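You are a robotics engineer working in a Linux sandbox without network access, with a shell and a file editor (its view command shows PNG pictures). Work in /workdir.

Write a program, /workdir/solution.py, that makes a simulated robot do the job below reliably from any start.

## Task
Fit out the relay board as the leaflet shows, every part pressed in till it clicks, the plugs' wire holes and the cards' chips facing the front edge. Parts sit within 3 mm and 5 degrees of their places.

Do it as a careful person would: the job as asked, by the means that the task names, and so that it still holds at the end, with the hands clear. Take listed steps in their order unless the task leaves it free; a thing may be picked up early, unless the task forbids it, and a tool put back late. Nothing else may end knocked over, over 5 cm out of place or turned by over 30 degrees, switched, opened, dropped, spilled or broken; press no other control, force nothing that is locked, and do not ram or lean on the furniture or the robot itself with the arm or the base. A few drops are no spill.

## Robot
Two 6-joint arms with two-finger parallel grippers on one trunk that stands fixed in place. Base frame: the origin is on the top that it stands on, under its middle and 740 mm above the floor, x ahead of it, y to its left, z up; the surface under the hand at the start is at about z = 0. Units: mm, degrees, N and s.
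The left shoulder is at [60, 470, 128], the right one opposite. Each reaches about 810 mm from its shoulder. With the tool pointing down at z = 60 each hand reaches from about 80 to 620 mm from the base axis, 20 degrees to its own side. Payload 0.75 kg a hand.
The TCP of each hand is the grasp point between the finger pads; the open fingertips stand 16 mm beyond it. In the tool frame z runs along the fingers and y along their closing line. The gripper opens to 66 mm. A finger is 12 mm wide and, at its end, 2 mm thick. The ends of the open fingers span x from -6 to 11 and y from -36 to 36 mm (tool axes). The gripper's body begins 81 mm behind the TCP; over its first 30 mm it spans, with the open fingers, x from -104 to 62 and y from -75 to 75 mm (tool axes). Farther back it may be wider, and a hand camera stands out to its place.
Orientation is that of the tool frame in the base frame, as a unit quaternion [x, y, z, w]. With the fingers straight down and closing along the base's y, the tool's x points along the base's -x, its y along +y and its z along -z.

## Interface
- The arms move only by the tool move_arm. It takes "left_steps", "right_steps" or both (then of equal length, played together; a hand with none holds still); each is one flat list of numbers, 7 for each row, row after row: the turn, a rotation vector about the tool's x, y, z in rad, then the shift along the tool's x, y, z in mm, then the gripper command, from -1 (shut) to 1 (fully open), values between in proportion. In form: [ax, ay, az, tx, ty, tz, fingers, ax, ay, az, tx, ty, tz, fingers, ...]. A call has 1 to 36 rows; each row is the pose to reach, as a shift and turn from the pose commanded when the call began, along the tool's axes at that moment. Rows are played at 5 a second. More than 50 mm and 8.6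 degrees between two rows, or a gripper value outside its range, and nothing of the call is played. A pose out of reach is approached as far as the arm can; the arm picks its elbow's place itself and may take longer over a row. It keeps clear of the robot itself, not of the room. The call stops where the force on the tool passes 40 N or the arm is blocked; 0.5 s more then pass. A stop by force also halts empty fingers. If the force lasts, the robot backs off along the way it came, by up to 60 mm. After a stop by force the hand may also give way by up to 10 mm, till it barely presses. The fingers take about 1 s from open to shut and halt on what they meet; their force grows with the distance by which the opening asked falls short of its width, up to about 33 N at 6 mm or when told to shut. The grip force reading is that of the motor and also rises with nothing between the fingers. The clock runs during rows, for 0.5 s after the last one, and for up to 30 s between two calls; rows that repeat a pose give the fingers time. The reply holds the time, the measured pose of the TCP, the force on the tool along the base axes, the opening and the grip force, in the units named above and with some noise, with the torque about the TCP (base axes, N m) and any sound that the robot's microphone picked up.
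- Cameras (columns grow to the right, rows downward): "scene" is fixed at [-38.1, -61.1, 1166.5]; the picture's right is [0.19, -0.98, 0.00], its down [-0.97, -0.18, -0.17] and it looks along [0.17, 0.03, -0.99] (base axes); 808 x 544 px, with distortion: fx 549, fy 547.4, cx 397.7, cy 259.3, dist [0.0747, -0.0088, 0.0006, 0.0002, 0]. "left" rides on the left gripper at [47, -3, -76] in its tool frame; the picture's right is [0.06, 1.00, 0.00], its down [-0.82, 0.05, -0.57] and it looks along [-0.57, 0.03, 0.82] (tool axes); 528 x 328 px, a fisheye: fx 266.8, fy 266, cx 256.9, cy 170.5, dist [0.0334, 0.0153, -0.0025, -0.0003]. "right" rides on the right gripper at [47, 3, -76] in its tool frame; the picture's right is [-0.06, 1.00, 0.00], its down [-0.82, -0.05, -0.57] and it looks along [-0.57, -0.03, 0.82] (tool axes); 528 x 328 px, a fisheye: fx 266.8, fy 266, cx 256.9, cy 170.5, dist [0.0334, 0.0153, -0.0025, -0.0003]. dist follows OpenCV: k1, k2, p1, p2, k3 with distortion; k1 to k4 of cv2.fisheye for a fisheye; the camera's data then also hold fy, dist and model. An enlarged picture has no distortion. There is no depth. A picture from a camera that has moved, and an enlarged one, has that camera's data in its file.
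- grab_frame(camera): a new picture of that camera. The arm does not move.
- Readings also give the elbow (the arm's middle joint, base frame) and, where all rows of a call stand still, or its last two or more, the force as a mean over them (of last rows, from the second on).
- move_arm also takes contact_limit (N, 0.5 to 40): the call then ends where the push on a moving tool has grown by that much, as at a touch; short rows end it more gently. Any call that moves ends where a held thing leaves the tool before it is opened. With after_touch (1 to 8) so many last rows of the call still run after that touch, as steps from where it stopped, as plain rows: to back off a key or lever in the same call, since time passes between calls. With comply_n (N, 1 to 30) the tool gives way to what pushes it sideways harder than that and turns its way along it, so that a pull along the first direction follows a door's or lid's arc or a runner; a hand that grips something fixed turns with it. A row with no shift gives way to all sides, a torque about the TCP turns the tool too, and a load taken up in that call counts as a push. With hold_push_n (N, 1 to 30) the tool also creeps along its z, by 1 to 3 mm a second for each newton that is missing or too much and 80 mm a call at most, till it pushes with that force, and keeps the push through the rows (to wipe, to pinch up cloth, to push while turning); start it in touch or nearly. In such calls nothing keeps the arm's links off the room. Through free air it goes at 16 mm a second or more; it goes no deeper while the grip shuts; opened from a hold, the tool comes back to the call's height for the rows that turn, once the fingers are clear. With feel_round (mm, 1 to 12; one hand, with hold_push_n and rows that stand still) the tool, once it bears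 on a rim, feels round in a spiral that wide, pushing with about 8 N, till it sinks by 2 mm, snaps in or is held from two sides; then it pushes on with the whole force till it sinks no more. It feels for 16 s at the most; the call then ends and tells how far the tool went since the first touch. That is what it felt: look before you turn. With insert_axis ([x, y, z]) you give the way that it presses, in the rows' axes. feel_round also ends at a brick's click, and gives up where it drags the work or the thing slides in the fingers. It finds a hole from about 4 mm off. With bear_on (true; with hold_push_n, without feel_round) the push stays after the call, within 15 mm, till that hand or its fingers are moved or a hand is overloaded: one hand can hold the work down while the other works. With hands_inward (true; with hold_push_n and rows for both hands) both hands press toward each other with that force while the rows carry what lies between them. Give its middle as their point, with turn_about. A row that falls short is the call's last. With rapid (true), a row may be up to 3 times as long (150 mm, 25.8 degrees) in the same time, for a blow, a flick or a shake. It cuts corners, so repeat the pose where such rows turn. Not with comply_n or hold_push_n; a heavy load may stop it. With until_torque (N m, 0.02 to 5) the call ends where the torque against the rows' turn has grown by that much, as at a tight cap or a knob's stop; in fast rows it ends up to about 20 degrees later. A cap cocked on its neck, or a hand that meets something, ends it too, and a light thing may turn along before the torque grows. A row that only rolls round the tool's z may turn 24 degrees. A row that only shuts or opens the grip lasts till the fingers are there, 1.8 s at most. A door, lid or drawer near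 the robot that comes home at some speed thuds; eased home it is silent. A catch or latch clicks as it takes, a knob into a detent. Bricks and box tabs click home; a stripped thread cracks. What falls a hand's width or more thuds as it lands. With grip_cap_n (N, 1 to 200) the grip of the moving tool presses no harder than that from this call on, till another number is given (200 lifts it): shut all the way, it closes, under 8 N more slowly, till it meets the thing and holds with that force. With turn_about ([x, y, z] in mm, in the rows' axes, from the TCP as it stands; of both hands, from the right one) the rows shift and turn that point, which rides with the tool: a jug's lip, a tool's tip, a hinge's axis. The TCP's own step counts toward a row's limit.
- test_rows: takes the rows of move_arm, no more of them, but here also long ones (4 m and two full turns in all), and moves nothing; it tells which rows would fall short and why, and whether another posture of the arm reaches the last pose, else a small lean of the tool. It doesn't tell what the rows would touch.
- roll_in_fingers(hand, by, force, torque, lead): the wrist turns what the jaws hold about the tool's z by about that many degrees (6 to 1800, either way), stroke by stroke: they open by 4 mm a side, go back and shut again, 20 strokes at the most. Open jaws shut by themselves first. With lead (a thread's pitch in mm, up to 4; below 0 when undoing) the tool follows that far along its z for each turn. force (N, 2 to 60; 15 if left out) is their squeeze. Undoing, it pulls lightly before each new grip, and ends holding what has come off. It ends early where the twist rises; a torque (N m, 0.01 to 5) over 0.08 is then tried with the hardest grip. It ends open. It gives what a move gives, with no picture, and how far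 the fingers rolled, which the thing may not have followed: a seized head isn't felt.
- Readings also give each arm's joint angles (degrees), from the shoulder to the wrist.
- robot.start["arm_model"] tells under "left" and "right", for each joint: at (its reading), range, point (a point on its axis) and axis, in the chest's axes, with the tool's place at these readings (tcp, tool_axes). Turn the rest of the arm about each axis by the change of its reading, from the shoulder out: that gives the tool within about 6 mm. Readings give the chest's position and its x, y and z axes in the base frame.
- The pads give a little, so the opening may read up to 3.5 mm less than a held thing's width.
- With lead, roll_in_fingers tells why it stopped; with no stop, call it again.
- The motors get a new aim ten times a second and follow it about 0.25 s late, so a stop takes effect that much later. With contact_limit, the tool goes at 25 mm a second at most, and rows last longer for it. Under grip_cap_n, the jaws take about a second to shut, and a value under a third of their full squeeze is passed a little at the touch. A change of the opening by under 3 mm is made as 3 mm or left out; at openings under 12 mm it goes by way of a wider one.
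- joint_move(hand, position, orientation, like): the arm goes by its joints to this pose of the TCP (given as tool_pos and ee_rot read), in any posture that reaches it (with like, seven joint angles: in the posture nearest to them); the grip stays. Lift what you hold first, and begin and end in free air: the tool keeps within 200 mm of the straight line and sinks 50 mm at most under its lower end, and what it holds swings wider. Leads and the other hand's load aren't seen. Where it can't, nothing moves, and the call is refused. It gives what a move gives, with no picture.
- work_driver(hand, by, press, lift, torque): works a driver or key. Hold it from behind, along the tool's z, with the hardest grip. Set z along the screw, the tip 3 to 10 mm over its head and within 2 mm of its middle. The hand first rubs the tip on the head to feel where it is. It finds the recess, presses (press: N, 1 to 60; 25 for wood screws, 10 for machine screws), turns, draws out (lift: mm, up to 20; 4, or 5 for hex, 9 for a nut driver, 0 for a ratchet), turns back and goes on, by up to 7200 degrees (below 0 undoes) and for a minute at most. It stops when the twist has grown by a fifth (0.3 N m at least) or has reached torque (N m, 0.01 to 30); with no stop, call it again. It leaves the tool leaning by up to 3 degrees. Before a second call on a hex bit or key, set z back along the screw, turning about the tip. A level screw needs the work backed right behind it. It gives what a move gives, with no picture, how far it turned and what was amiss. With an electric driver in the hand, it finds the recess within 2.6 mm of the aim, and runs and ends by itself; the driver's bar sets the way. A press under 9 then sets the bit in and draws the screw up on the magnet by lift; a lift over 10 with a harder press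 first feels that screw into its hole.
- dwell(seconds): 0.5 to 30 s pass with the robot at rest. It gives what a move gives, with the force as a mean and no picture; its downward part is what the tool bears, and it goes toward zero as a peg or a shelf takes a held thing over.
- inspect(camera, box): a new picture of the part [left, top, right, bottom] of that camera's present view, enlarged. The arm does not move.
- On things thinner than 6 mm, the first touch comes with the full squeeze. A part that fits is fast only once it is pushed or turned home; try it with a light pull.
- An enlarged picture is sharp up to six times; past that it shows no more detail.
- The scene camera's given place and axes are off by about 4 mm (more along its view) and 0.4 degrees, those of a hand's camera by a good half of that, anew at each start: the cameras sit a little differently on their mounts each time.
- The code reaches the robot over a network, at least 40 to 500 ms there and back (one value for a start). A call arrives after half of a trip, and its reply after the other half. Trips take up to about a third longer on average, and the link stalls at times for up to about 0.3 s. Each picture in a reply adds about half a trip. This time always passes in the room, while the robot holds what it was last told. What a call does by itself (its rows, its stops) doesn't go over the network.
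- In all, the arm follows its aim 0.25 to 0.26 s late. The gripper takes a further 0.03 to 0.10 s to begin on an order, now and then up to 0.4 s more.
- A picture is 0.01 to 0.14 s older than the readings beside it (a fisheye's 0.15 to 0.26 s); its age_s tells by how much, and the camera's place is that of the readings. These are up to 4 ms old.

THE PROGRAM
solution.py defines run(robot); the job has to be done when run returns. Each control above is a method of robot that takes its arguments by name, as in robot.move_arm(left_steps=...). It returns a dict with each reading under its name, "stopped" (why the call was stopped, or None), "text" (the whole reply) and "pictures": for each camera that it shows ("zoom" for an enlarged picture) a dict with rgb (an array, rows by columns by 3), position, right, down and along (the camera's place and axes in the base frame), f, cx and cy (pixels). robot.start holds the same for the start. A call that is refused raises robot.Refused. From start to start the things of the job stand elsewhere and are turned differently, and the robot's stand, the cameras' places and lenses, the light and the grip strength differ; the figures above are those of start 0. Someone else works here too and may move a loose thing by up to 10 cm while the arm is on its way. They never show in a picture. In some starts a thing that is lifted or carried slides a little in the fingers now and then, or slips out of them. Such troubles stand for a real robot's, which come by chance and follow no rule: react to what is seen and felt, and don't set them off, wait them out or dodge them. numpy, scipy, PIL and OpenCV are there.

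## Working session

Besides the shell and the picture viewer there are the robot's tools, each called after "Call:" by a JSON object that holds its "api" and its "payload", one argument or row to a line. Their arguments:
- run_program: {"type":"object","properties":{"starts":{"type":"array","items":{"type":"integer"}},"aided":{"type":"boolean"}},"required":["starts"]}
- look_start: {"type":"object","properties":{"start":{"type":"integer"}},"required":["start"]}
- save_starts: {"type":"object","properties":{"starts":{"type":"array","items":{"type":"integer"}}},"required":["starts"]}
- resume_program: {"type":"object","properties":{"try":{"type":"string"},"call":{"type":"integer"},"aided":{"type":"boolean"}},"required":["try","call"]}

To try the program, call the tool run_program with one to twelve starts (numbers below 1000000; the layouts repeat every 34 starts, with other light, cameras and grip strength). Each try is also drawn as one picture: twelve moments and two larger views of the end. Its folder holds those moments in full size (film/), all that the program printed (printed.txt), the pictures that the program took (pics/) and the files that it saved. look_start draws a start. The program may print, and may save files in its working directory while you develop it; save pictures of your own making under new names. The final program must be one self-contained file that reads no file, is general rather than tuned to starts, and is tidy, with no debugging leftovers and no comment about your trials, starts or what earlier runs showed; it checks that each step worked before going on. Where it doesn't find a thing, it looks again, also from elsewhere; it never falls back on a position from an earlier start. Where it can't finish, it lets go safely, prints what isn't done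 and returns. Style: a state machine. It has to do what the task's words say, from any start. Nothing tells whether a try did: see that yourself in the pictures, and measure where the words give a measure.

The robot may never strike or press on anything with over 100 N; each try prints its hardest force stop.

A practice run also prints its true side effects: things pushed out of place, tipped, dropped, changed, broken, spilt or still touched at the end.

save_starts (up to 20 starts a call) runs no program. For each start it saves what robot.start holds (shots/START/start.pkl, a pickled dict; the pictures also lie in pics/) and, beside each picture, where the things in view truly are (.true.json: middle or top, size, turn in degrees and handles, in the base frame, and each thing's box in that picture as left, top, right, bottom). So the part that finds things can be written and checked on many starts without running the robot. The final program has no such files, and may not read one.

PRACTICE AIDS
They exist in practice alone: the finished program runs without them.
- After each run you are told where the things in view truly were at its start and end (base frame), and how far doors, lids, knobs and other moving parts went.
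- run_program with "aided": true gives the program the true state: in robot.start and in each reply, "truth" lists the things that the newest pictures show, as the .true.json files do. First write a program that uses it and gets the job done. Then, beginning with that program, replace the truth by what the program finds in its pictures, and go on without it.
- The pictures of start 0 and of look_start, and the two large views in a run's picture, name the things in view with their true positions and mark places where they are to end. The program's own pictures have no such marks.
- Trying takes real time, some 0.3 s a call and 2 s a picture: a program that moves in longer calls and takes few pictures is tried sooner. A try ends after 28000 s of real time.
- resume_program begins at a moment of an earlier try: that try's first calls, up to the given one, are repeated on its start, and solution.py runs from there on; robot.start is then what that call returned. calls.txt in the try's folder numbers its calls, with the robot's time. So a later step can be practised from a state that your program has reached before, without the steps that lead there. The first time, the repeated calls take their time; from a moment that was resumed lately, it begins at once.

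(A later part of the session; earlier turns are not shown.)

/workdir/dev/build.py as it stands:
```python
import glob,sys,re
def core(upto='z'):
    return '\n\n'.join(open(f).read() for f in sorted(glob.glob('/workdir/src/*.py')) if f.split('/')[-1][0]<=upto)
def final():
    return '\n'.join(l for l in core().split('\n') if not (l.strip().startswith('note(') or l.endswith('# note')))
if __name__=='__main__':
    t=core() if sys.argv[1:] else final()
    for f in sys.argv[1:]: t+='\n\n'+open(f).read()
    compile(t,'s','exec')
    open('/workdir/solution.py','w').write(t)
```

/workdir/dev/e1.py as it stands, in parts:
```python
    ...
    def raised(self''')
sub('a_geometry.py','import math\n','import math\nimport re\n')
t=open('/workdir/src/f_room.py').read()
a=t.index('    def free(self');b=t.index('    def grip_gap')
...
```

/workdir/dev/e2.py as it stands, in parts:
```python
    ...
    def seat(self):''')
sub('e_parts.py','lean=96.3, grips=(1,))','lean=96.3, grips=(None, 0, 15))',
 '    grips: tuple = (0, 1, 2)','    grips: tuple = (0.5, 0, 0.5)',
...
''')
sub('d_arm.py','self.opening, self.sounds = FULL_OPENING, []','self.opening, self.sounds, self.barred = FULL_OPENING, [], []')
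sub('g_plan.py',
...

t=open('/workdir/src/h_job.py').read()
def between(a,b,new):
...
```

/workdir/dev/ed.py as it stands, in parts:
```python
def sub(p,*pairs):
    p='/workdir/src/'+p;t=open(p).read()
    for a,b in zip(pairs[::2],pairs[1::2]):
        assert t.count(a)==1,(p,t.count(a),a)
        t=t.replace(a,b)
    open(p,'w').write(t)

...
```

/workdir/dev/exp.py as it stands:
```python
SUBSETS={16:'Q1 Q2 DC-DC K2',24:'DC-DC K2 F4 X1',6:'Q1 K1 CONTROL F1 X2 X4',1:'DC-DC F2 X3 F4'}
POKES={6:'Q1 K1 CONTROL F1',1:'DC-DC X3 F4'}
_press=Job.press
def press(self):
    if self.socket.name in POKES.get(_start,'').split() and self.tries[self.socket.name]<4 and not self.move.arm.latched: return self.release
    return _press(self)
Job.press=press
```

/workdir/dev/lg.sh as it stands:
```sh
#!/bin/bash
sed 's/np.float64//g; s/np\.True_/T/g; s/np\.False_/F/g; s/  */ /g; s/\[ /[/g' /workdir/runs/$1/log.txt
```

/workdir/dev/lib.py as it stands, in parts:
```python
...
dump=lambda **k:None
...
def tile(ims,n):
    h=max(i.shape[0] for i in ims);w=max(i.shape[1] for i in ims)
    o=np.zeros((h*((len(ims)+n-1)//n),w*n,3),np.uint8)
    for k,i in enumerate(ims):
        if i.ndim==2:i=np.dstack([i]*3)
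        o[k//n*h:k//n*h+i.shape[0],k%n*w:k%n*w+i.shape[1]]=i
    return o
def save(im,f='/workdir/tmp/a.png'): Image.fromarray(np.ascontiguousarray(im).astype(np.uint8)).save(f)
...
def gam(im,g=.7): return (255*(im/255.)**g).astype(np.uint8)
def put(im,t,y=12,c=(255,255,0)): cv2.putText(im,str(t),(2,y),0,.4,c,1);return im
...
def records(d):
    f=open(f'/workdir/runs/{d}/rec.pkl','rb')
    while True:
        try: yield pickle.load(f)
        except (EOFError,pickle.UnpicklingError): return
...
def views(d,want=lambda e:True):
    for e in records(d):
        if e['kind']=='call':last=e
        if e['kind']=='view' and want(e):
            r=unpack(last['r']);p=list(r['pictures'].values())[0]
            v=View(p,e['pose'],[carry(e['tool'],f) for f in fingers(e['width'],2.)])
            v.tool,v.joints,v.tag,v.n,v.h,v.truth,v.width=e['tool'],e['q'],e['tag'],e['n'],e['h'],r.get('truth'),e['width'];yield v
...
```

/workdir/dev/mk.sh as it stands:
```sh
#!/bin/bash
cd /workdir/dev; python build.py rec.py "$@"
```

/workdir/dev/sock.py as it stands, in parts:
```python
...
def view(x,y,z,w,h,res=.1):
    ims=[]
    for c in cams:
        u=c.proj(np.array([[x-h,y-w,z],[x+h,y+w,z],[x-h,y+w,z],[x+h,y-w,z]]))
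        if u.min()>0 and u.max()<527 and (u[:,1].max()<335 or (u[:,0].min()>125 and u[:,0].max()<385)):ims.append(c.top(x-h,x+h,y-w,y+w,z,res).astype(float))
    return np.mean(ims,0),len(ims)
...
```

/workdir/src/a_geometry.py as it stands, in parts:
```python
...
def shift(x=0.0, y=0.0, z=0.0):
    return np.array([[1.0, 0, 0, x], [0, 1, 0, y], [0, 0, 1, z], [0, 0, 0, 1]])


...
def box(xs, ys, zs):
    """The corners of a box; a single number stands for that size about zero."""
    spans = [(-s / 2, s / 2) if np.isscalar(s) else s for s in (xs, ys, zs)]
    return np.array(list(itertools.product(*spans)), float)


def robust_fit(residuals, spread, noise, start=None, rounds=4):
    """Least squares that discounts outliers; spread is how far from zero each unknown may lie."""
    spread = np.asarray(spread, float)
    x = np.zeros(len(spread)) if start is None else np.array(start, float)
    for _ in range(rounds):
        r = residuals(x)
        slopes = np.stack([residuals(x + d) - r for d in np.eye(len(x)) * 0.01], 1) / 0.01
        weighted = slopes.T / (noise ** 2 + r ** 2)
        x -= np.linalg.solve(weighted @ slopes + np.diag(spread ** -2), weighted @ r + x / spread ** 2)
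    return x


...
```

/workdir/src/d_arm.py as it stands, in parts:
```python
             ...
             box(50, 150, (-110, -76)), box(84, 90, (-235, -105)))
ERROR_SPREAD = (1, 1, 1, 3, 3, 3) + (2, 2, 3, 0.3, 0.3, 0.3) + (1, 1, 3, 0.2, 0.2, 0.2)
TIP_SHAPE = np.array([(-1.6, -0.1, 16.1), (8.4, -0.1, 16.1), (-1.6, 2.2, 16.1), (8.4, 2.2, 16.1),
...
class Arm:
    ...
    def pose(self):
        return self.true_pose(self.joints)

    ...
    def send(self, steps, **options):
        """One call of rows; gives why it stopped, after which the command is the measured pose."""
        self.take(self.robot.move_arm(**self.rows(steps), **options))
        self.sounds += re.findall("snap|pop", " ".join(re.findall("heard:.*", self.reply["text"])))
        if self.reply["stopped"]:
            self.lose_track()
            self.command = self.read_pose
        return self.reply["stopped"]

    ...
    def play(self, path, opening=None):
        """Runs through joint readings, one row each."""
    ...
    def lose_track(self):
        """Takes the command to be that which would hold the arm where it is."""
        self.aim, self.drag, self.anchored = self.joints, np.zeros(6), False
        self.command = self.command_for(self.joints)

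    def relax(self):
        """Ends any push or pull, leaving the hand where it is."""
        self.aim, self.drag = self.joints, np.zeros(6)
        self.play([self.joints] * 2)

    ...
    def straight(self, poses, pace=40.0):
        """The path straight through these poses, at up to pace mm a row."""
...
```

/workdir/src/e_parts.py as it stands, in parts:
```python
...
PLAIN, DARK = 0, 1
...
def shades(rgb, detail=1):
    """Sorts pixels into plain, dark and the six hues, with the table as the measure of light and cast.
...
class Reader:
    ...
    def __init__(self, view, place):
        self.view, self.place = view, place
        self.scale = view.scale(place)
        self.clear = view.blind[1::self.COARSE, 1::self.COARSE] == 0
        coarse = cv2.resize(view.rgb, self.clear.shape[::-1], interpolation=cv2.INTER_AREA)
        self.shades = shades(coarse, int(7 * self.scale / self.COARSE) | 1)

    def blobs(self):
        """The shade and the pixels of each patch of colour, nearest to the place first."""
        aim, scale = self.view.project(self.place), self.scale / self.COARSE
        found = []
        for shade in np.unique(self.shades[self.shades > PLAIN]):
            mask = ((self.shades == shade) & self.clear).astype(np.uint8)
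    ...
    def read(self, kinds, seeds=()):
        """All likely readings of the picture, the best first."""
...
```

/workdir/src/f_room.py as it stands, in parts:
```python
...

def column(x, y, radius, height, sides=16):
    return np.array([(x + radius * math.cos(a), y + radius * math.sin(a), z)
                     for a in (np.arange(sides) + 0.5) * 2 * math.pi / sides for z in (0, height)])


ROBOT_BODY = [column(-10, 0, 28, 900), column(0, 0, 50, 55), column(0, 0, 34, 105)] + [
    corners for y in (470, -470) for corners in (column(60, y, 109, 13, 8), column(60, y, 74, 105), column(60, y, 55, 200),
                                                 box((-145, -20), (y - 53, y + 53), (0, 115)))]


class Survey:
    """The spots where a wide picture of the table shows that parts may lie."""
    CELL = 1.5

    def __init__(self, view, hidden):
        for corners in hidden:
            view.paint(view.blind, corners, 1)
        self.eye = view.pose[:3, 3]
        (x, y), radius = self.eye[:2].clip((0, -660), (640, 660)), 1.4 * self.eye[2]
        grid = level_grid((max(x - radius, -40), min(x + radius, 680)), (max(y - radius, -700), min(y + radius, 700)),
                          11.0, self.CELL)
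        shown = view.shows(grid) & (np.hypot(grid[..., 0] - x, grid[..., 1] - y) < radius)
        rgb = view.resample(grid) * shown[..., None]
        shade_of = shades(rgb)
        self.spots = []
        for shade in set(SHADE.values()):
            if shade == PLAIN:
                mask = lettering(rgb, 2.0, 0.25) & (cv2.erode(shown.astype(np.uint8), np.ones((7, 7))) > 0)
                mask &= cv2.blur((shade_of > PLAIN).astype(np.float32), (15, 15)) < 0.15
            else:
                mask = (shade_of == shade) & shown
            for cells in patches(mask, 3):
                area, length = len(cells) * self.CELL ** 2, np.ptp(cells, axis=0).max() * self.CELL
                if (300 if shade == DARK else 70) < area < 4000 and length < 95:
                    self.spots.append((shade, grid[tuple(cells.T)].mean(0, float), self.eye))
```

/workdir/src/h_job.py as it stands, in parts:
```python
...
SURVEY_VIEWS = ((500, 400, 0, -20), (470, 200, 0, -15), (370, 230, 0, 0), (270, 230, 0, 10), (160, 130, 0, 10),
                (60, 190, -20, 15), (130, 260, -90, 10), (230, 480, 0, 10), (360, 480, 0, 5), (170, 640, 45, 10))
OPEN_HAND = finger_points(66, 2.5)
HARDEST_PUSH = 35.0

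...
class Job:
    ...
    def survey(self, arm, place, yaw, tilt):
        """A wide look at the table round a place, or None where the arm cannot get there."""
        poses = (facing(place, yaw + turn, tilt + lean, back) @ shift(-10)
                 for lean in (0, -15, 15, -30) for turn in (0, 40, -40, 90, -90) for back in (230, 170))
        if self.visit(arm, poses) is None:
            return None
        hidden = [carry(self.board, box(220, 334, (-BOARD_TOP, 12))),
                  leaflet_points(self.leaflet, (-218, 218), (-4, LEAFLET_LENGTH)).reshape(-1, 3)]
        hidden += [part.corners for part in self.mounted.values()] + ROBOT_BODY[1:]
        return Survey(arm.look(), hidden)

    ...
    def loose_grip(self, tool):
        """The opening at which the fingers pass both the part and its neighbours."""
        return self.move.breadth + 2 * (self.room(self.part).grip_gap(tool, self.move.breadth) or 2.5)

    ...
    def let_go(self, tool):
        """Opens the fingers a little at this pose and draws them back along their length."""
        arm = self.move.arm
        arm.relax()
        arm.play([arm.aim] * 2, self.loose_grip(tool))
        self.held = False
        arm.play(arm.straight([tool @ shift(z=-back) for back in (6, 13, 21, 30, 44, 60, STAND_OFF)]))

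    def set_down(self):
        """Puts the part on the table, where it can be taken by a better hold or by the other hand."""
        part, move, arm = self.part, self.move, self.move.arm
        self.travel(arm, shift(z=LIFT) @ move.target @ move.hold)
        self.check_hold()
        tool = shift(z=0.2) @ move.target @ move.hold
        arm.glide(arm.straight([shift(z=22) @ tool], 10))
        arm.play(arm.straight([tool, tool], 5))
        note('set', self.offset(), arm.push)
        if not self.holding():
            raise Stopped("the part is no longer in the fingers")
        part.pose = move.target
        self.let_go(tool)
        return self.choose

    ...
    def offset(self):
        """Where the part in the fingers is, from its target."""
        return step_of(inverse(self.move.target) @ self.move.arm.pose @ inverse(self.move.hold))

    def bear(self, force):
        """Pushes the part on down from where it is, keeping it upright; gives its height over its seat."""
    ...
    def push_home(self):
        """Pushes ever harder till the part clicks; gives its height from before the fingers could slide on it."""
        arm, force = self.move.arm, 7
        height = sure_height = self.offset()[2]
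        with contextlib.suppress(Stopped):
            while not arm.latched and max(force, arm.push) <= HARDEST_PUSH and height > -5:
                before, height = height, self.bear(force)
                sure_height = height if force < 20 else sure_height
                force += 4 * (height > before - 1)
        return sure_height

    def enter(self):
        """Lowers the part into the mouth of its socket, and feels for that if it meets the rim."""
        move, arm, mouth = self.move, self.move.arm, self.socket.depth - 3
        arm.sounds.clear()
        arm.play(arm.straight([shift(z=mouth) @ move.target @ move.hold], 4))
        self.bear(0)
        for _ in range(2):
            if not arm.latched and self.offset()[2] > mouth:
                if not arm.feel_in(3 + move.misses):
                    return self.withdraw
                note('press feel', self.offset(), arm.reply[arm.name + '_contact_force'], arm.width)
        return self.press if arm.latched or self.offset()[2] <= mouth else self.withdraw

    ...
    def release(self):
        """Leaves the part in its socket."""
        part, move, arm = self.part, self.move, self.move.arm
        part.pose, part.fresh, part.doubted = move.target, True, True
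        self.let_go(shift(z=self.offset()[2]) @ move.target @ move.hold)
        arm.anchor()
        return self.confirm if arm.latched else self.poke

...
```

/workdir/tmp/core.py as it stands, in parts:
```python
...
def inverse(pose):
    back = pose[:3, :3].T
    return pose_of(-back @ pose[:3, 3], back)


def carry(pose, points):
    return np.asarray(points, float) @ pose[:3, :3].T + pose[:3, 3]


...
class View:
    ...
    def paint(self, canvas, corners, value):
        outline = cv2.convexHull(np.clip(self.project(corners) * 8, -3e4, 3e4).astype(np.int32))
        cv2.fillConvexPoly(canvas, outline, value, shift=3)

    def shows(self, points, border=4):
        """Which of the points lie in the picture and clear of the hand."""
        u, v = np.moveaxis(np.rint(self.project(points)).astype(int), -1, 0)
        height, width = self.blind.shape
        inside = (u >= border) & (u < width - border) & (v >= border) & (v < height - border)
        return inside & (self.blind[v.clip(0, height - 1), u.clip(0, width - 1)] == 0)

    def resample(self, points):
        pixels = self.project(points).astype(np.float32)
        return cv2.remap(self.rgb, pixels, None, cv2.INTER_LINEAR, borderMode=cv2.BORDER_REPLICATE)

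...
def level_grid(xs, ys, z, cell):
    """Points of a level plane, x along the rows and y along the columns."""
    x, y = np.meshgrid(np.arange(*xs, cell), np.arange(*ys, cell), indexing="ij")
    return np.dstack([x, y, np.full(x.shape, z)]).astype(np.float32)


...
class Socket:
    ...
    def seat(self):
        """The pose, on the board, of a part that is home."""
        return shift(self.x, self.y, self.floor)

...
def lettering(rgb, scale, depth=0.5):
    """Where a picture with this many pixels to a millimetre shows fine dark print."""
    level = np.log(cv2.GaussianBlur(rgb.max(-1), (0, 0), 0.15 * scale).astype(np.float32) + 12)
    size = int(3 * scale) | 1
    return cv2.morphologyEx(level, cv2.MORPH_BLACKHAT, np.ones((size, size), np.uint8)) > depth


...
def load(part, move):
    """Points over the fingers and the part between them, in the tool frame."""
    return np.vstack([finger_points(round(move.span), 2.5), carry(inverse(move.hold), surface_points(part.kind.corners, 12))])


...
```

View /workdir/tmp/a.png

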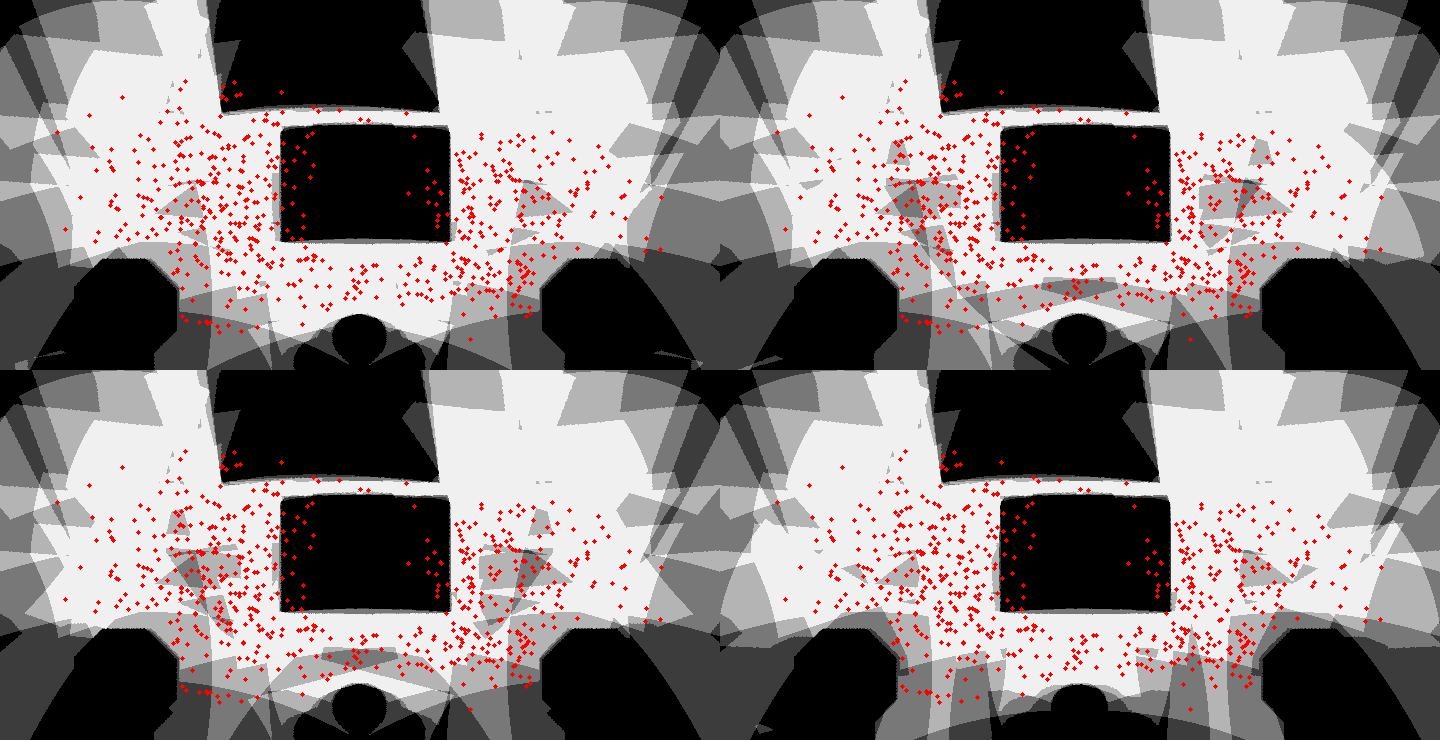

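```bash
cd /workdir; for s in 1 6; do dev/lg.sh 015_start$s | grep -E "hover|press |MOUNTED|withdraw|heard|felt|STATE poke" | cut -c1-190; done
```

```text
[391 499] hover [0.08 -1.16 18.88 -0.19 -0.05 -0.24]
[393 502] press bear 0 [1.56 0.95 5.15 -0.42 -0.06 -0.08] [-8.3, -12.0, 0.2] 49.6
[394 520] STATE withdraw
[400 527] hover [0.55 -0.25 23.19 -0.22 -0.23 0.07]
[402 530] press bear 0 [0.11 0.2 1.68 -0.24 0.1 -0.01] [1.2, 1.5, 4.3] 49.6
[406 535] STATE poke
[410 542] press bear 7 [1.06 1.66 1.25 -0.11 0.23 0.09] [-7.7, -12.7, 7.8] 37.6
[411 544] press bear 7 [1.06 1.66 1.25 -0.11 0.23 0.09] [-2.4, -3.1, 9.0] 37.6
[412 545] press bear 11 [1.23 1.72 1.04 0. 0.11 0.08] [3.9, 5.6, 18.2] 37.6
[413 546] press bear 15 [1.26 1.7 0.97 0.12 0.23 0.07] [3.3, 4.2, 20.4] 37.6
[414 548] TEXT heard: snap
[414 548] press bear 19 [1.28 1.14 -0.01 0. 0.34 -0.04] [-6.0, -8.5, 19.1] 37.6
[415 550] MOUNTED DC-DC
[454 608] hover [-0.15 -0.35 25.74 -0.37 -0.27 0.47]
[456 611] press bear 0 [-0.07 -0.77 6.86 0.19 0.09 0.19] [-3.4, 8.0, 4.5] 14.8
[457 620] TEXT the left tool went since the first touch: [-0.1, -0.1, -6.8] | heard: snap | stopped in row 10 (left hand): it sank and bears again, or is held from two sides; the commanded p
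[457 620] press feel [-0.31 -0.84 -0.32 0.77 0.31 0.4 ] [1.5, -1.8, 2.5] 14.8
[461 625] MOUNTED F2
[558 769] hover [2.64 0.19 24.19 -0.12 -0.11 -0.35]
[560 772] press bear 0 [2.11 1.27 9.1 -0.23 -0.22 0.18] [-3.1, 7.6, 5.0] 14.8
[561 785] TEXT the left tool went since the first touch: [-0.3, 1.0, -9.2] | heard: snap | stopped in row 10 (left hand): it sank and bears again, or is held from two sides; the commanded po
[561 785] press feel [2.13 0.87 -0.23 0.94 0.46 0.45] [-2.4, 5.7, -1.7] 14.8
[565 790] MOUNTED F4
[582 817] hover [0.02 0.38 25.68 -0.13 0.21 -0.34]
[584 820] press bear 0 [-0.23 0.47 6.78 0.32 0.05 -0.09] [-2.7, -11.7, 3.0] 14.0
[585 832] TEXT the right tool went since the first touch: [-0.3, -1.3, -5.0] | heard: snap | stopped in row 10 (right hand): it sank and bears again, or is held from two sides; the commanded
[585 832] press feel [-0.06 0.49 0.75 2.03 -0.54 -0.27] [0.8, 2.3, 1.1] 14.0
[589 837] MOUNTED X3
[275 326] hover [1.25 0.85 36.08 -0.29 -0.06 -0.03]
[277 328] press bear 0 [1.29 -0.34 19.85 0.4 -0.08 -0.03] [-3.3, 3.5, 4.1] 29.0
[278 339] TEXT the left tool went since the first touch: [-0.7, 0.8, -1.1] | heard: snap | stopped in row 10 (left hand): it sank and bears again, or is held from two sides; the commanded po
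[278 339] press feel [1.61 -0.8 -0.96 -0.89 -1.31 -0.14] [-2.5, 2.7, -0.7] 29.0
[282 344] MOUNTED Q1
[297 361] hover [-0.05 -0.59 24.8 -0.14 -0.03 0.13]
[299 364] press bear 0 [0.21 -0.23 6.82 -0.26 -0.25 0.13] [0.5, 0.1, 5.4] 26.9
[300 381] STATE withdraw
[306 388] hover [0.51 0.14 25.2 -0.02 -0.17 -0.03]
[308 391] press bear 0 [0.77 -0.71 3.96 -0.13 -0.05 0.09] [-1.7, 2.1, 1.8] 26.9
[312 396] STATE poke
[316 403] press bear 7 [0.36 1.27 1.48 0.1 -0.17 0.09] [2.6, -4.3, 13.1] 15.0
[317 404] press bear 7 [0.36 1.27 1.58 0.1 -0.17 0.09] [1.9, -3.7, 6.7] 15.0
[318 406] press bear 11 [0.34 1.27 1.28 -0.13 -0.05 -0.03] [-0.4, -1.5, 16.7] 15.0
[319 407] TEXT heard: snap
[319 407] press bear 15 [0.84 1.06 0.58 -0.13 -0.05 -0.03] [2.5, -3.6, 20.1] 14.7
[320 409] MOUNTED K1
[379 497] hover [-1.46 1.07 24.5 0.01 -0.13 0.29]
[381 500] press bear 0 [-0.16 0.32 5.72 0.01 -0.02 0.17] [3.3, 2.2, 11.9] 46.9
[382 504] TEXT the right tool went since the first touch: [-0.5, -0.7, -5.4] | heard: snap | stopped in row 10 (right hand): it sank and bears again, or is held from two sides; the commanded
[382 504] press feel [-0.42 -0.3 0.39 0.47 -0.36 0.06] [-2.9, -2.6, -2.3] 46.9
[386 509] MOUNTED CONTROL
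[445 591] hover [-0.42 -0.07 26.04 0.13 0.27 -0.21]
[447 594] press bear 0 [-1.48 0.29 9.34 -0.22 0.05 0.02] [4.0, -5.6, 5.2] 15.0
[448 604] TEXT the left tool went since the first touch: [2.4, -0.6, -9.3] | heard: snap | stopped in row 10 (left hand): it sank and bears again, or is held from two sides; the commanded po
[448 604] press feel [1.14 -0.47 -0.28 -0.69 -0.4 -0.09] [0.3, -0.2, 1.7] 15.0
[452 609] MOUNTED F1
[471 634] hover [1.3 -0.71 22.84 -0.28 -0.06 -0.14]
[473 637] press bear 0 [1.9 0.91 8.68 0.18 -0.17 -0.14] [-5.3, -15.0, -2.4] 37.1
[474 654] STATE withdraw
[481 661] hover [-0.55 0.79 25.29 0.44 -0.2 0.25]
[483 664] press bear 0 [-0.72 0.19 6.22 -0.14 0.03 -0.1 ] [2.0, 3.1, 6.1] 37.1
[484 675] TEXT the right tool went since the first touch: [-0.1, -0.8, -5.6] | heard: snap | stopped in row 10 (right hand): it sank and bears again, or is held from two sides; the commanded
[484 675] press feel [-0.44 -0.06 -0.17 0.55 -0.31 -0.09] [1.7, 4.6, 2.2] 37.1
[488 680] MOUNTED X2
[545 772] hover [-1.15 1.07 23.72 0.23 -0.1 -0.18]
[547 775] press bear 0 [-0.12 1.3 6.82 0. -0.1 -0.06] [-1.4, -5.7, 9.3] 29.4
[548 790] TEXT the right tool went since the first touch: [-0.3, -1.7, -6.5] | heard: snap | stopped in row 10 (right hand): it sank and bears again, or is held from two sides; the commanded
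[548 790] press feel [-0.14 0.03 0.15 1.16 -0.66 -0.97] [0.3, 0.2, -0.3] 29.4
[552 795] MOUNTED X4
```

```bash
cd /workdir/dev; cat ed.py; python - <<'E'
from ed import *
sub('d_arm.py','''            self.lose_track()
            self.command = self.read_pose
''','''            self.lose_track()
''','''"""One call of rows; gives why it stopped, after which the command is the measured pose."""''','''"""One call of rows; gives why it stopped, after which the arm holds where it is."""''')
sub('h_job.py','''(60, 190, -20, 15), (130, 260, -90, 10), (230, 480, 0, 10), (360, 480, 0, 5), (170, 640, 45, 10))''',
'''(60, 190, -20, 15), (0, 260, 20, 10), (130, 260, -90, 10), (230, 480, 0, 10), (360, 480, 0, 5),
                (170, 640, 45, 10))''',
'''for part in self.mounted.values()] + ROBOT_BODY[1:]''','''for part in self.mounted.values()] + ROBOT_BODY[1:] + BASE_PLATES''',
'''        """Opens the fingers a little at this pose and draws them back along their length."""
        arm = self.move.arm
        arm.relax()
        arm.play([arm.aim] * 2, self.loose_grip(tool))
        self.held = False
        arm.play(arm.straight([tool @ shift(z=-back) for''','''        """Opens the fingers as far as there is room round this pose, and draws them back along their length."""
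        arm = self.move.arm
        here = arm.pose
        arm.play([arm.aim] * 2, self.loose_grip(tool))
        self.held = False
        arm.play(arm.straight([here @ shift(z=-back) for''',
'''        part.pose = move.target
        self.let_go(tool)''','''        part.pose = move.target
        arm.relax()
        self.let_go(tool)''',
'''        """Pushes ever harder till the part clicks; gives its height from before the fingers could slide on it."""''',
'''        """Pushes ever harder till the part clicks, then down onto its seat.

        Gives its height from before the fingers could slide on it."""''',
'''                force += 4 * (height > before - 1)
''','''                force += 4 * (height > before - 1)
            if arm.latched:
                self.bear(SEATING_PUSH)
''',
'HARDEST_PUSH = 35.0','LIGHT_PUSH, SEATING_PUSH, HARDEST_PUSH = 5.0, 16.0, 35.0',
'self.bear(0)','self.bear(LIGHT_PUSH)',
'''        """Leaves the part in its socket."""
        part, move, arm = self.part, self.move, self.move.arm
        part.pose, part.fresh, part.doubted = move.target, True, True
        self.let_go(shift(z=self.offset()[2]) @ move.target @ move.hold)''',
'''        """Leaves the part in its socket, still pushing lightly as the fingers open."""
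        part, move, arm = self.part, self.move, self.move.arm
        part.pose, part.fresh, part.doubted = move.target, True, True
        self.let_go(shift(z=self.bear(LIGHT_PUSH)) @ move.target @ move.hold)''')
sub('f_room.py','''class Survey:''','''class Survey:''')
s=open('../src/f_room.py').read()
i=s.index('def column(');j=s.index('class Survey:')
body=s[i:j];open('../src/f_room.py','w').write(s[:i]+s[j:])
col,rest=body.split('ROBOT_BODY = ')
sub('a_geometry.py','def robust_fit(',col.replace('    return np.array','    """The corners of an upright prism on the table."""\n    return np.array')+'def robust_fit(')
sub('d_arm.py','ERROR_SPREAD = ','''ROBOT_BODY = [column(-10, 0, 28, 900), column(0, 0, 50, 55), column(0, 0, 34, 105)] + [
    corners for y in (470, -470) for corners in (column(60, y, 109, 13, 8), column(60, y, 74, 105), column(60, y, 55, 200),
                                                 box((-145, -20), (y - 53, y + 53), (0, 115)))]
BASE_PLATES = [column(60, y, 114, 13, 8) for y in (470, -470)]
ERROR_SPREAD = ''')
sub('e_parts.py','''        self.shades = shades(coarse, int(7 * self.scale / self.COARSE) | 1)
''','''        self.shades = shades(coarse, int(7 * self.scale / self.COARSE) | 1)
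        plate = np.zeros_like(view.blind)
        for corners in BASE_PLATES:
            if np.linalg.norm(corners - place, axis=1).min() < 100:
                view.paint(plate, corners, 1)
        self.clear &= (self.shades != DARK) | (plate[1::self.COARSE, 1::self.COARSE] == 0)
''')
E
echo "SUBSETS={}" > exp.py; ./mk.sh; python w14.py 1; grep -n "column" ../src/*.py | head -20
```

```text
def sub(p,*pairs):
    p='/workdir/src/'+p;t=open(p).read()
    for a,b in zip(pairs[::2],pairs[1::2]):
        assert t.count(a)==1,(p,t.count(a),a)
        t=t.replace(a,b)
    open(p,'w').write(t)

def cut(p,a,b,new=''):
    p='/workdir/src/'+p;t=open(p).read();assert t.count(a)==1,(a,t.count(a));i=t.index(a);j=t.index(b,i) if b else len(t)
    open(p,'w').write(t[:i]+new+t[j:])
1 19s (green fuse)l*llL llL R L lL lL lL16 R rR lL lL llL llL8 llL rrR R R  [0, 0]
../src/a_geometry.py:80:def column(x, y, radius, height, sides=16):
../src/b_pictures.py:177:    """Points of a level plane, x along the rows and y along the columns."""
../src/c_board.py:82:        _, score, _, (column, row) = cv2.minMaxLoc(scores)
../src/c_board.py:84:            best = (shift(*grid[row + 50, column + 62, :2], BOARD_TOP) @ turn_z(yaw), score)
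../src/d_arm.py:10:ROBOT_BODY = [column(-10, 0, 28, 900), column(0, 0, 50, 55), column(0, 0, 34, 105)] + [
../src/d_arm.py:11:    corners for y in (470, -470) for corners in (column(60, y, 109, 13, 8), column(60, y, 74, 105), column(60, y, 55, 200),
../src/d_arm.py:13:BASE_PLATES = [column(60, y, 114, 13, 8) for y in (470, -470)]
../src/f_room.py:19:        for column, ink in zip((154, 52, -50, -152), inks):
../src/f_room.py:20:            model[(abs(u - column) < 36) & (abs(w - row) < 20)] = ink
../src/f_room.py:69:        rows, columns = np.moveaxis(np.rint(self.cells(points)).astype(int), -1, 0)
../src/f_room.py:70:        return chart[rows.clip(0, 499), columns.clip(0, 849)]
```

```bash
cd /workdir/dev; sed -i 's/def column(/def pillar(/' ../src/a_geometry.py; sed -i 's/\bcolumn(/pillar(/g' ../src/d_arm.py; ./mk.sh; python w14.py 3
```

```text
3 9s lL R L8 lL24 L llR R rR lL lL llR8 lL24 R rR rR R  [0, 0]
```

Call:
{"api": "run_program", "payload": {
  "starts": [103,114,126]
}}

```text
start 103: the program ran to its end; ended at 2109 s after 1475 calls; force stops 0; side effects: none; picture: runs/016_start103/film.png
truly, at the start (base frame, mm): blue relay middle [197.0, 205.0, 11.0], turned -93.0 degrees; orange relay middle [342.0, 290.0, 17.0], turned -105.0 degrees; orange relay middle [268.0, 278.0, 11.0], turned -111.0 degrees; blue relay middle [260.0, 483.0, 11.0], turned 99.0 degrees; pink fuse middle [14.0, 280.0, 7.0], turned -36.0 degrees; green fuse middle [500.0, 359.0, 7.0], turned 70.0 degrees; red fuse middle [137.0, 364.0, 7.0], turned 131.0 degrees; yellow fuse middle [412.0, 290.0, 7.0], turned 166.0 degrees; three-way terminal plug middle [132.0, -172.0, 9.0], turned -122.0 degrees; five-way terminal plug middle [139.0, -322.0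, 9.0], turned -85.0 degrees; two-way terminal plug middle [202.0, -205.0, 13.0], turned -88.0 degrees; four-way terminal plug middle [229.0, -329.0, 13.0], turned -136.0 degrees; green control card middle [329.0, -272.0, 23.0], turned -106.0 degrees; blue network card middle [302.0, -356.0, 5.0], turned 132.0 degrees; silver converter middle [394.0, -282.0, 10.0], turned -10.0 degrees; heat sink middle [308.0, 368.0, 12.0], turned 109.0 degrees
truly, at the end (base frame, mm): blue relay middle [332.0, 116.0, 43.0], turned 90.0 degrees; orange relay middle [332.0, 61.0, 43.0], turned -90.0 degrees; orange relay middle [332.0, 6.0, 43.0], turned 90.0 degrees; blue relay middle [332.0, -49.0, 43.0], turned 90.0 degrees; pink fuse middle [282.0, 116.0, 39.0], turned 90.0 degrees; green fuse middle [282.0, 61.0, 39.0], turned 90.0 degrees; red fuse middle [282.0, 6.0, 39.0], turned 90.0 degrees; yellow fuse middle [282.0, -49.0, 39.0], turned 90.0 degrees; three-way terminal plug middle [232.0, 116.0, 38.0], turned -90.0 degrees; five-way terminal plug middle [232.0, 61.0, 38.0], turned -90.0 degrees; two-way terminal plug middle [232.0, 6.0, 38.0], turned -90.0 degrees; four-way terminal plug middle [232.0, -49.0, 38.0], turned -90.0 degrees; green control card middle [363.0, -108.0, 49.0], turned -90.0 degrees; blue network card middle [288.0, -108.0, 49.0], turned -90.0 degrees; silver converter middle [394.0, -282.0, 10.0], turned -10.0 degrees; heat sink middle [383.0, 112.0, 41.0], turned 90.0 degrees
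Not fitted: DC-DC
cpu 103 clock 2109.1 calls 1475

start 114: the program ran to its end; ended at 1844 s after 1272 calls; force stops 0; side effects: none; picture: runs/016_start114/film.png
truly, at the start (base frame, mm): blue relay middle [313.0, 312.0, 11.0], turned 23.0 degrees; orange relay middle [259.0, 384.0, 11.0], turned 21.0 degrees; orange relay middle [395.0, 369.0, 17.0], turned -121.0 degrees; blue relay middle [214.0, 522.0, 11.0], turned -95.0 degrees; pink fuse middle [373.0, 317.0, 7.0], turned 143.0 degrees; green fuse middle [108.0, 130.0, 7.0], turned -86.0 degrees; red fuse middle [214.0, 324.0, 7.0], turned 74.0 degrees; yellow fuse middle [276.0, 497.0, 7.0], turned -113.0 degrees; three-way terminal plug middle [146.0, -149.0, 13.0], turned -85.0 degrees; five-way terminal plug middle [160.0, -344.0, 9.0], turned 102.0 degrees; two-way terminal plug middle [226.0, -156.0, 13.0], turned -82.0 degrees; four-way terminal plug middle [211.0, -271.0, 13.0], turned -129.0 degrees; green control card middle [314.0, -150.0, 23.0], turned -86.0 degrees; blue network card middle [162.0, -203.0, 23.0], turned -101.0 degrees; silver converter middle [97.0, -267.0, 10.0], turned 82.0 degrees; heat sink middle [131.0, 263.0, 12.0], turned -65.0 degrees
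truly, at the end (base frame, mm): blue relay middle [332.0, 216.0, 43.0], turned 90.0 degrees; orange relay middle [332.0, 106.0, 43.0], turned 90.0 degrees; orange relay middle [332.0, 161.0, 43.0], turned 90.0 degrees; blue relay middle [332.0, 51.0, 43.0], turned 90.0 degrees; pink fuse middle [282.0, 216.0, 39.0], turned 90.0 degrees; green fuse middle [282.0, 161.0, 39.0], turned 90.0 degrees; red fuse middle [282.0, 106.0, 39.0], turned 90.0 degrees; yellow fuse middle [282.0, 51.0, 39.0], turned 90.0 degrees; three-way terminal plug middle [232.0, 216.0, 38.0], turned -90.0 degrees; five-way terminal plug middle [232.0, 162.0, 39.0], turned -90.0 degrees; two-way terminal plug middle [232.0, 106.0, 38.0], turned -89.0 degrees; four-way terminal plug middle [232.0, 51.0, 38.0], turned -90.0 degrees; green control card middle [363.0, -8.0, 49.0], turned -90.0 degrees; blue network card middle [288.0, -8.0, 49.0], turned -90.0 degrees; silver converter middle [383.0, 75.0, 35.0], turned -90.0 degrees; heat sink middle [383.0, 212.0, 41.0], turned 90.0 degrees
All parts are in.
cpu 91 clock 1844.3 calls 1272

start 126: the program ran to its end; ended at 1495 s after 984 calls; force stops 0; side effects: none; picture: runs/016_start126/film.png
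truly, at the start (base frame, mm): blue relay middle [357.0, 152.0, 11.0], turned -140.0 degrees; orange relay middle [263.0, 154.0, 17.0], turned -96.0 degrees; orange relay middle [404.0, 226.0, 17.0], turned -67.0 degrees; blue relay middle [245.0, 290.0, 17.0], turned -103.0 degrees; pink fuse middle [94.0, -2.0, 7.0], turned 139.0 degrees; green fuse middle [413.0, 94.0, 7.0], turned 92.0 degrees; red fuse middle [184.0, 108.0, 7.0], turned -162.0 degrees; yellow fuse middle [198.0, 247.0, 7.0], turned -76.0 degrees; three-way terminal plug middle [145.0, -237.0, 13.0], turned -97.0 degrees; five-way terminal plug middle [285.0, -603.0, 9.0], turned -46.0 degrees; two-way terminal plug middle [250.0, -324.0, 13.0], turned -71.0 degrees; four-way terminal plug middle [288.0, -432.0, 9.0], turned -30.0 degrees; green control card middle [318.0, -312.0, 23.0], turned -112.0 degrees; blue network card middle [182.0, -436.0, 23.0], turned -73.0 degrees; silver converter middle [387.0, -478.0, 10.0], turned -56.0 degrees; heat sink middle [119.0, -115.0, 12.0], turned -42.0 degrees
truly, at the end (base frame, mm): blue relay middle [332.0, -149.0, 43.0], turned 90.0 degrees; orange relay middle [332.0, -39.0, 43.0], turned 90.0 degrees; orange relay middle [332.0, -94.0, 43.0], turned -90.0 degrees; blue relay middle [332.0, 16.0, 43.0], turned -90.0 degrees; pink fuse middle [282.0, 16.0, 39.0], turned 90.0 degrees; green fuse middle [282.0, -39.0, 39.0], turned -90.0 degrees; red fuse middle [282.0, -94.0, 39.0], turned 90.0 degrees; yellow fuse middle [282.0, -149.0, 39.0], turned 90.0 degrees; three-way terminal plug middle [232.0, 16.0, 38.0], turned -90.0 degrees; five-way terminal plug middle [232.0, -39.0, 38.0], turned -90.0 degrees; two-way terminal plug middle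 [232.0, -94.0, 38.0], turned -90.0 degrees; four-way terminal plug middle [232.0, -149.0, 38.0], turned -90.0 degrees; green control card middle [363.0, -208.0, 49.0], turned -90.0 degrees; blue network card middle [288.0, -208.0, 49.0], turned -90.0 degrees; silver converter middle [383.0, -125.0, 35.0], turned -90.0 degrees; heat sink middle [383.0, 12.0, 41.0], turned -91.0 degrees
All parts are in.
cpu 62 clock 1495.1 calls 984
```

```bash
cd /workdir; dev/lg.sh 016_start103 | grep -E "take_stock|missing|STOPPED|MOUNTED|withdraw|poke|search|converter|read.* 0.0" | cut -c1-200; for s in 114 126; do echo; dev/lg.sh 016_start$s | grep -E "take_stock|missing|STOPPED|withdraw|poke|search|pop" | cut -c1-200; done
```

```text
[70 103] STATE take_stock
[113 153] read [328.9 -270.99 11. ] 0.19 [('converter', 1022, (0.11), 1.0), ('control card', 589, (0.92), (0.69))]
[250 344] missing ['converter']
[250 344] STATE take_stock
[324 422] missing ['converter']
[410 560] MOUNTED Q1
[486 671] MOUNTED Q2
[486 671] STATE take_stock
[526 716] read [421.85 -281.25 11. ] 0.00 []
[529 720] read [421.85 -281.25 11. ] 0.00 []
[533 726] read [421.85 -281.25 11. ] 0.00 []
[574 781] missing ['converter']
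[574 781] STATE take_stock
[656 891] missing ['converter']
[656 891] STATE take_stock
[731 989] missing ['converter']
[731 989] STATE take_stock
[773 1040] read [420.7 -285.8 11. ] 0.00 []
[776 1044] read [420.7 -285.8 11. ] 0.00 []
[780 1050] read [420.7 -285.8 11. ] 0.00 []
[818 1096] missing ['converter']
[835 1135] STATE withdraw
[851 1156] MOUNTED K2
[899 1227] MOUNTED K3
[947 1304] MOUNTED K1
[992 1370] MOUNTED K4
[1016 1406] MOUNTED CONTROL
[1059 1470] MOUNTED NETWORK
[1106 1540] MOUNTED F1
[1159 1608] MOUNTED F2
[1221 1708] MOUNTED F3
[1286 1812] MOUNTED F4
[1350 1916] MOUNTED X1
[1423 2020] MOUNTED X2
[1448 2071] MOUNTED X3
[1473 2105] MOUNTED X4

[68 89] STATE take_stock
[339 446] missing []
[566 780] STOPPED <run_path>.Stopped: stopped in row 25 (left hand): the held thing left the tool; the commanded pose is now the measured one
[569 786] STATE search

[63 84] STATE take_stock
[256 330] missing []
[897 1333] STATE withdraw
```

View /workdir/runs/016_start114/film.png

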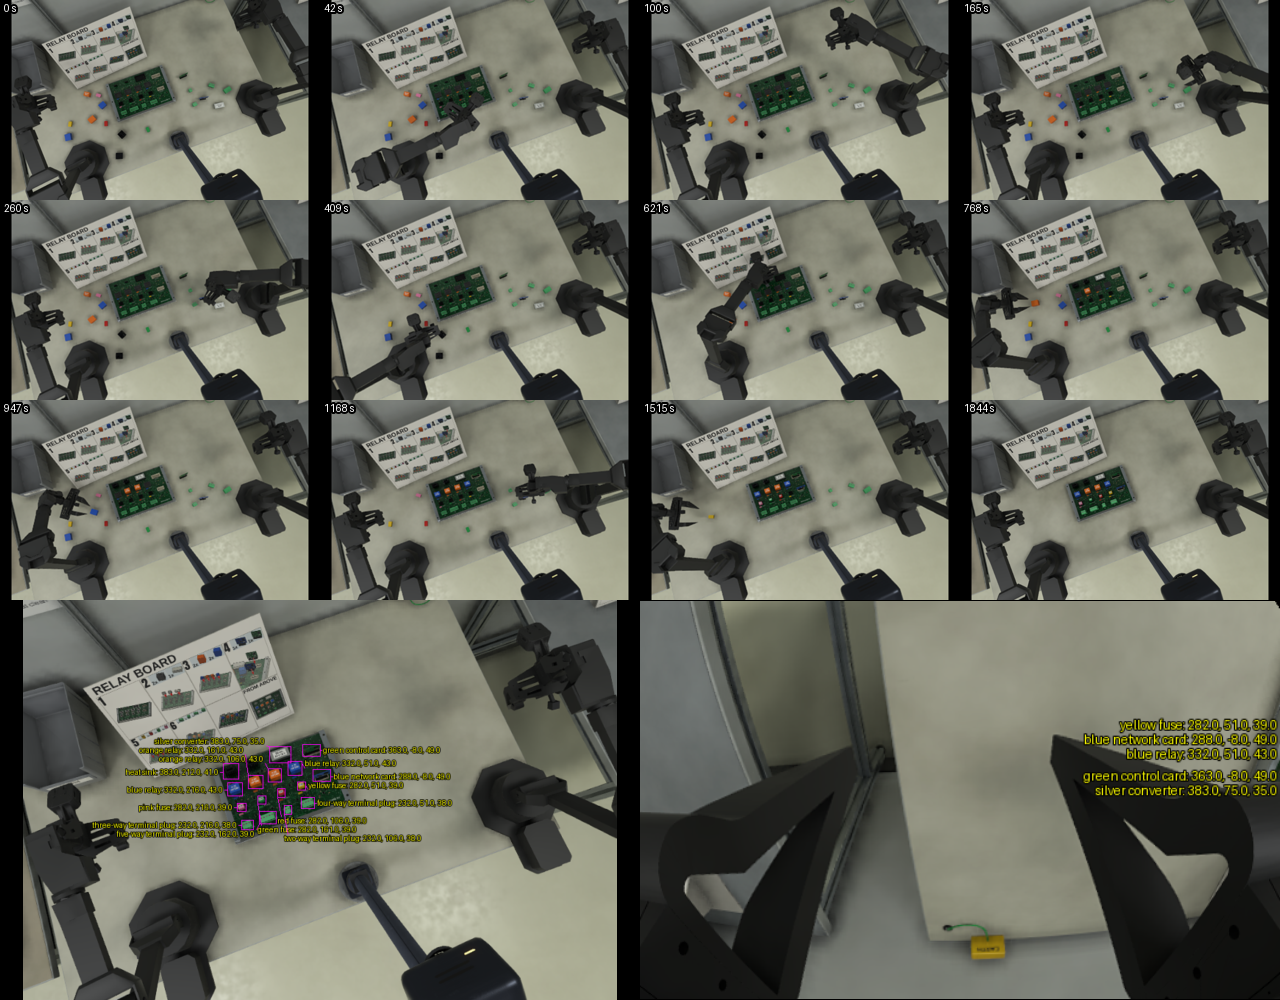

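```bash
cd /workdir/dev; cat > q8.py <<'E'
from lib import *
d=sys.argv[1];P=np.array([float(sys.argv[2]),float(sys.argv[3]),15.]);N=int(sys.argv[4])
ims=[]
B=[e for e in records(d) if e['kind']=='board'][0]
for v in views(d,lambda e:e['n']<N):
    if v.n>70 and v.shows(P[None],10)[0] and carry(inverse(v.pose),P)[2]>0 and np.linalg.norm((v.pose[:3,3]-P)[:2])<400:
        g=level_grid((P[0]-60,P[0]+60),(P[1]-60,P[1]+60),11.,1.5)
        rgb=v.resample(g)*v.shows(g)[...,None]
        m=lettering(rgb,2.0,0.25);sh=shades(rgb)
        o=np.dstack([m*255,(sh==1)*255,(sh>1)*255]).astype(np.uint8)
        ims.append(put(cv2.resize(np.hstack([gam(rgb),o]),None,fx=2,fy=2,interpolation=cv2.INTER_NEAREST),f'{v.n} {v.fisheye} {np.linalg.norm(v.pose[:3,3]-P):.0f}'))
print(len(ims));save(tile(ims[:25],5))
E
python q8.py 016_start103 392 -279 820
```

```text
38
```

View /workdir/tmp/a.png

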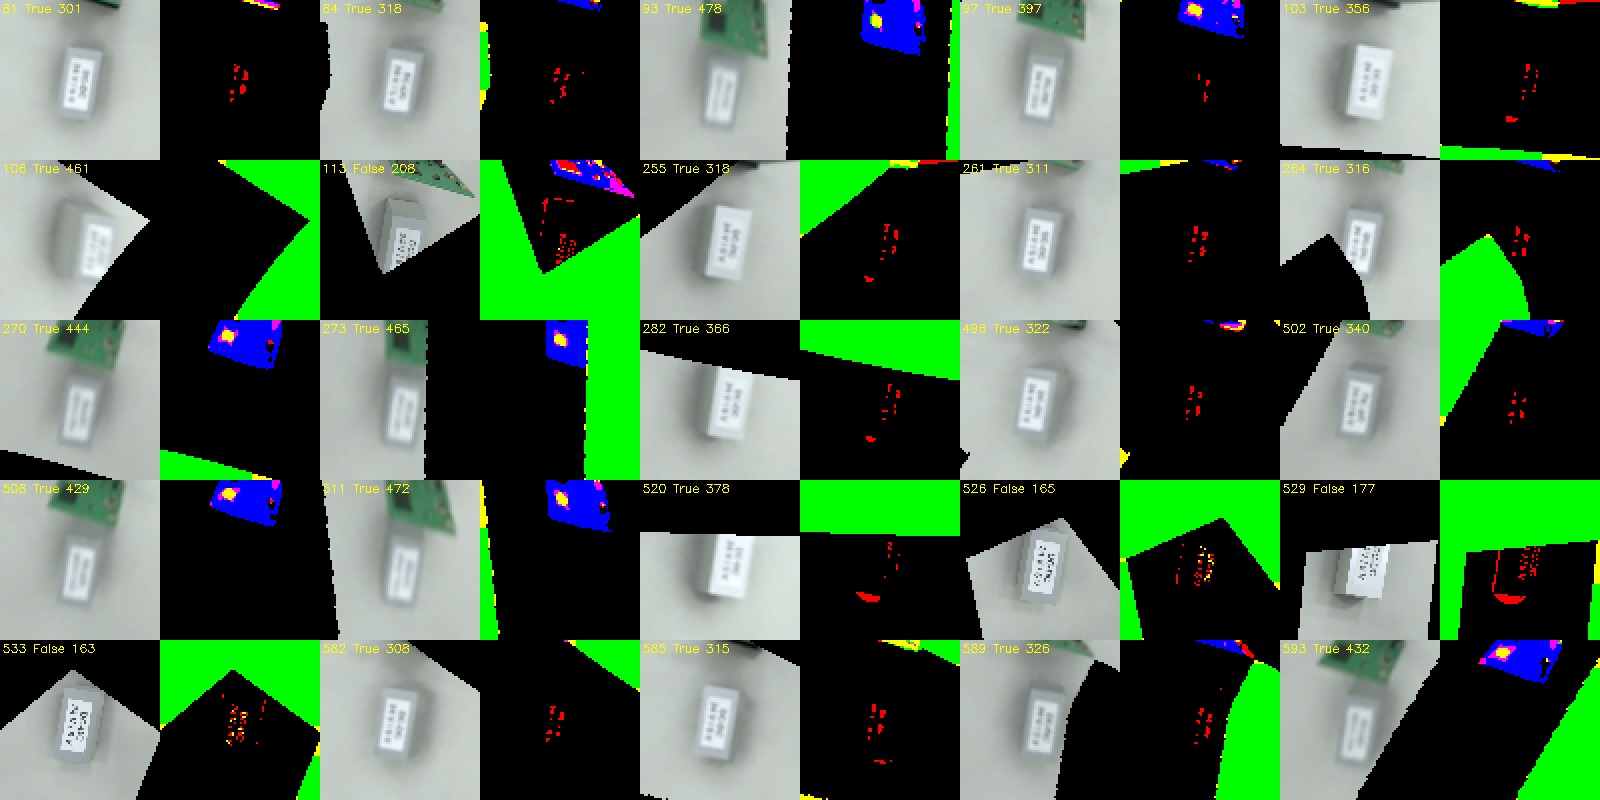

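```bash
cd /workdir/dev; ls ../runs | tr '\n' ' '; cat > q9.py <<'E'
from lib import *
D=[]
for p in sorted(glob.glob('/workdir/runs/01[0-6]_start*')):
    d=os.path.basename(p);s=int(d.split('start')[1])
    try:
        L=open(p+'/log.txt').read().split('\n')
        n0=[int(l.split()[0][1:]) for l in L if 'STATE take_stock' in l][0]
        n1=[int(l.split()[0][1:]) for l in L if 'STATE choose' in l][0]
        B=next(e for e in records(d) if e['kind']=='board')
    except Exception as e: print(d,'skip');continue
    T=json.load(open(f'/workdir/shots/{s%34}/pics/000_scene.true.json'))['things']
    vs=[]
    for e in records(d):
        if e['kind']=='call':
            last=e
            if e['n']>n1:break
        if e['kind']=='view' and n0<e['n']<=n1:
            pic=list(last['r']['pictures'].values())[0]
            if pic.get('model')=='fisheye': vs.append((pic,e))
    D.append((d,B,T,vs[:24]));print(d,len(vs))
pickle.dump(D,open('../tmp/surveys.pkl','wb'))
E
python q9.py
```

```text
002_start1 004_start1 005_start1 006_start0 006_start1 006_start8 007_start0 007_start1 007_start35 007_start69 007_start7 007_start8 008_start0 008_start12 008_start13 008_start18 008_start2 008_start22 008_start26 008_start29 008_start3 008_start31 008_start4 008_start8 009_start0 009_start5 010_start0 010_start1 010_start10 010_start17 010_start23 010_start3 010_start4 010_start5 011_start0 012_start1 012_start16 012_start17 012_start19 012_start21 012_start24 012_start3 012_start6 013_start0 014_start0 015_start1 015_start16 015_start24 015_start6 016_start103 016_start114 016_start126 010_start0 20
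010_start1 40
010_start10 20
010_start17 20
010_start23 20
010_start3 20
010_start4 20
010_start5 20
011_start0 skip
012_start1 40
012_start16 20
012_start17 20
012_start19 30
012_start21 30
012_start24 20
012_start3 20
012_start6 20
013_start0 skip
014_start0 skip
015_start1 40
015_start16 20
015_start24 20
015_start6 20
016_start103 44
016_start114 22
016_start126 22
```

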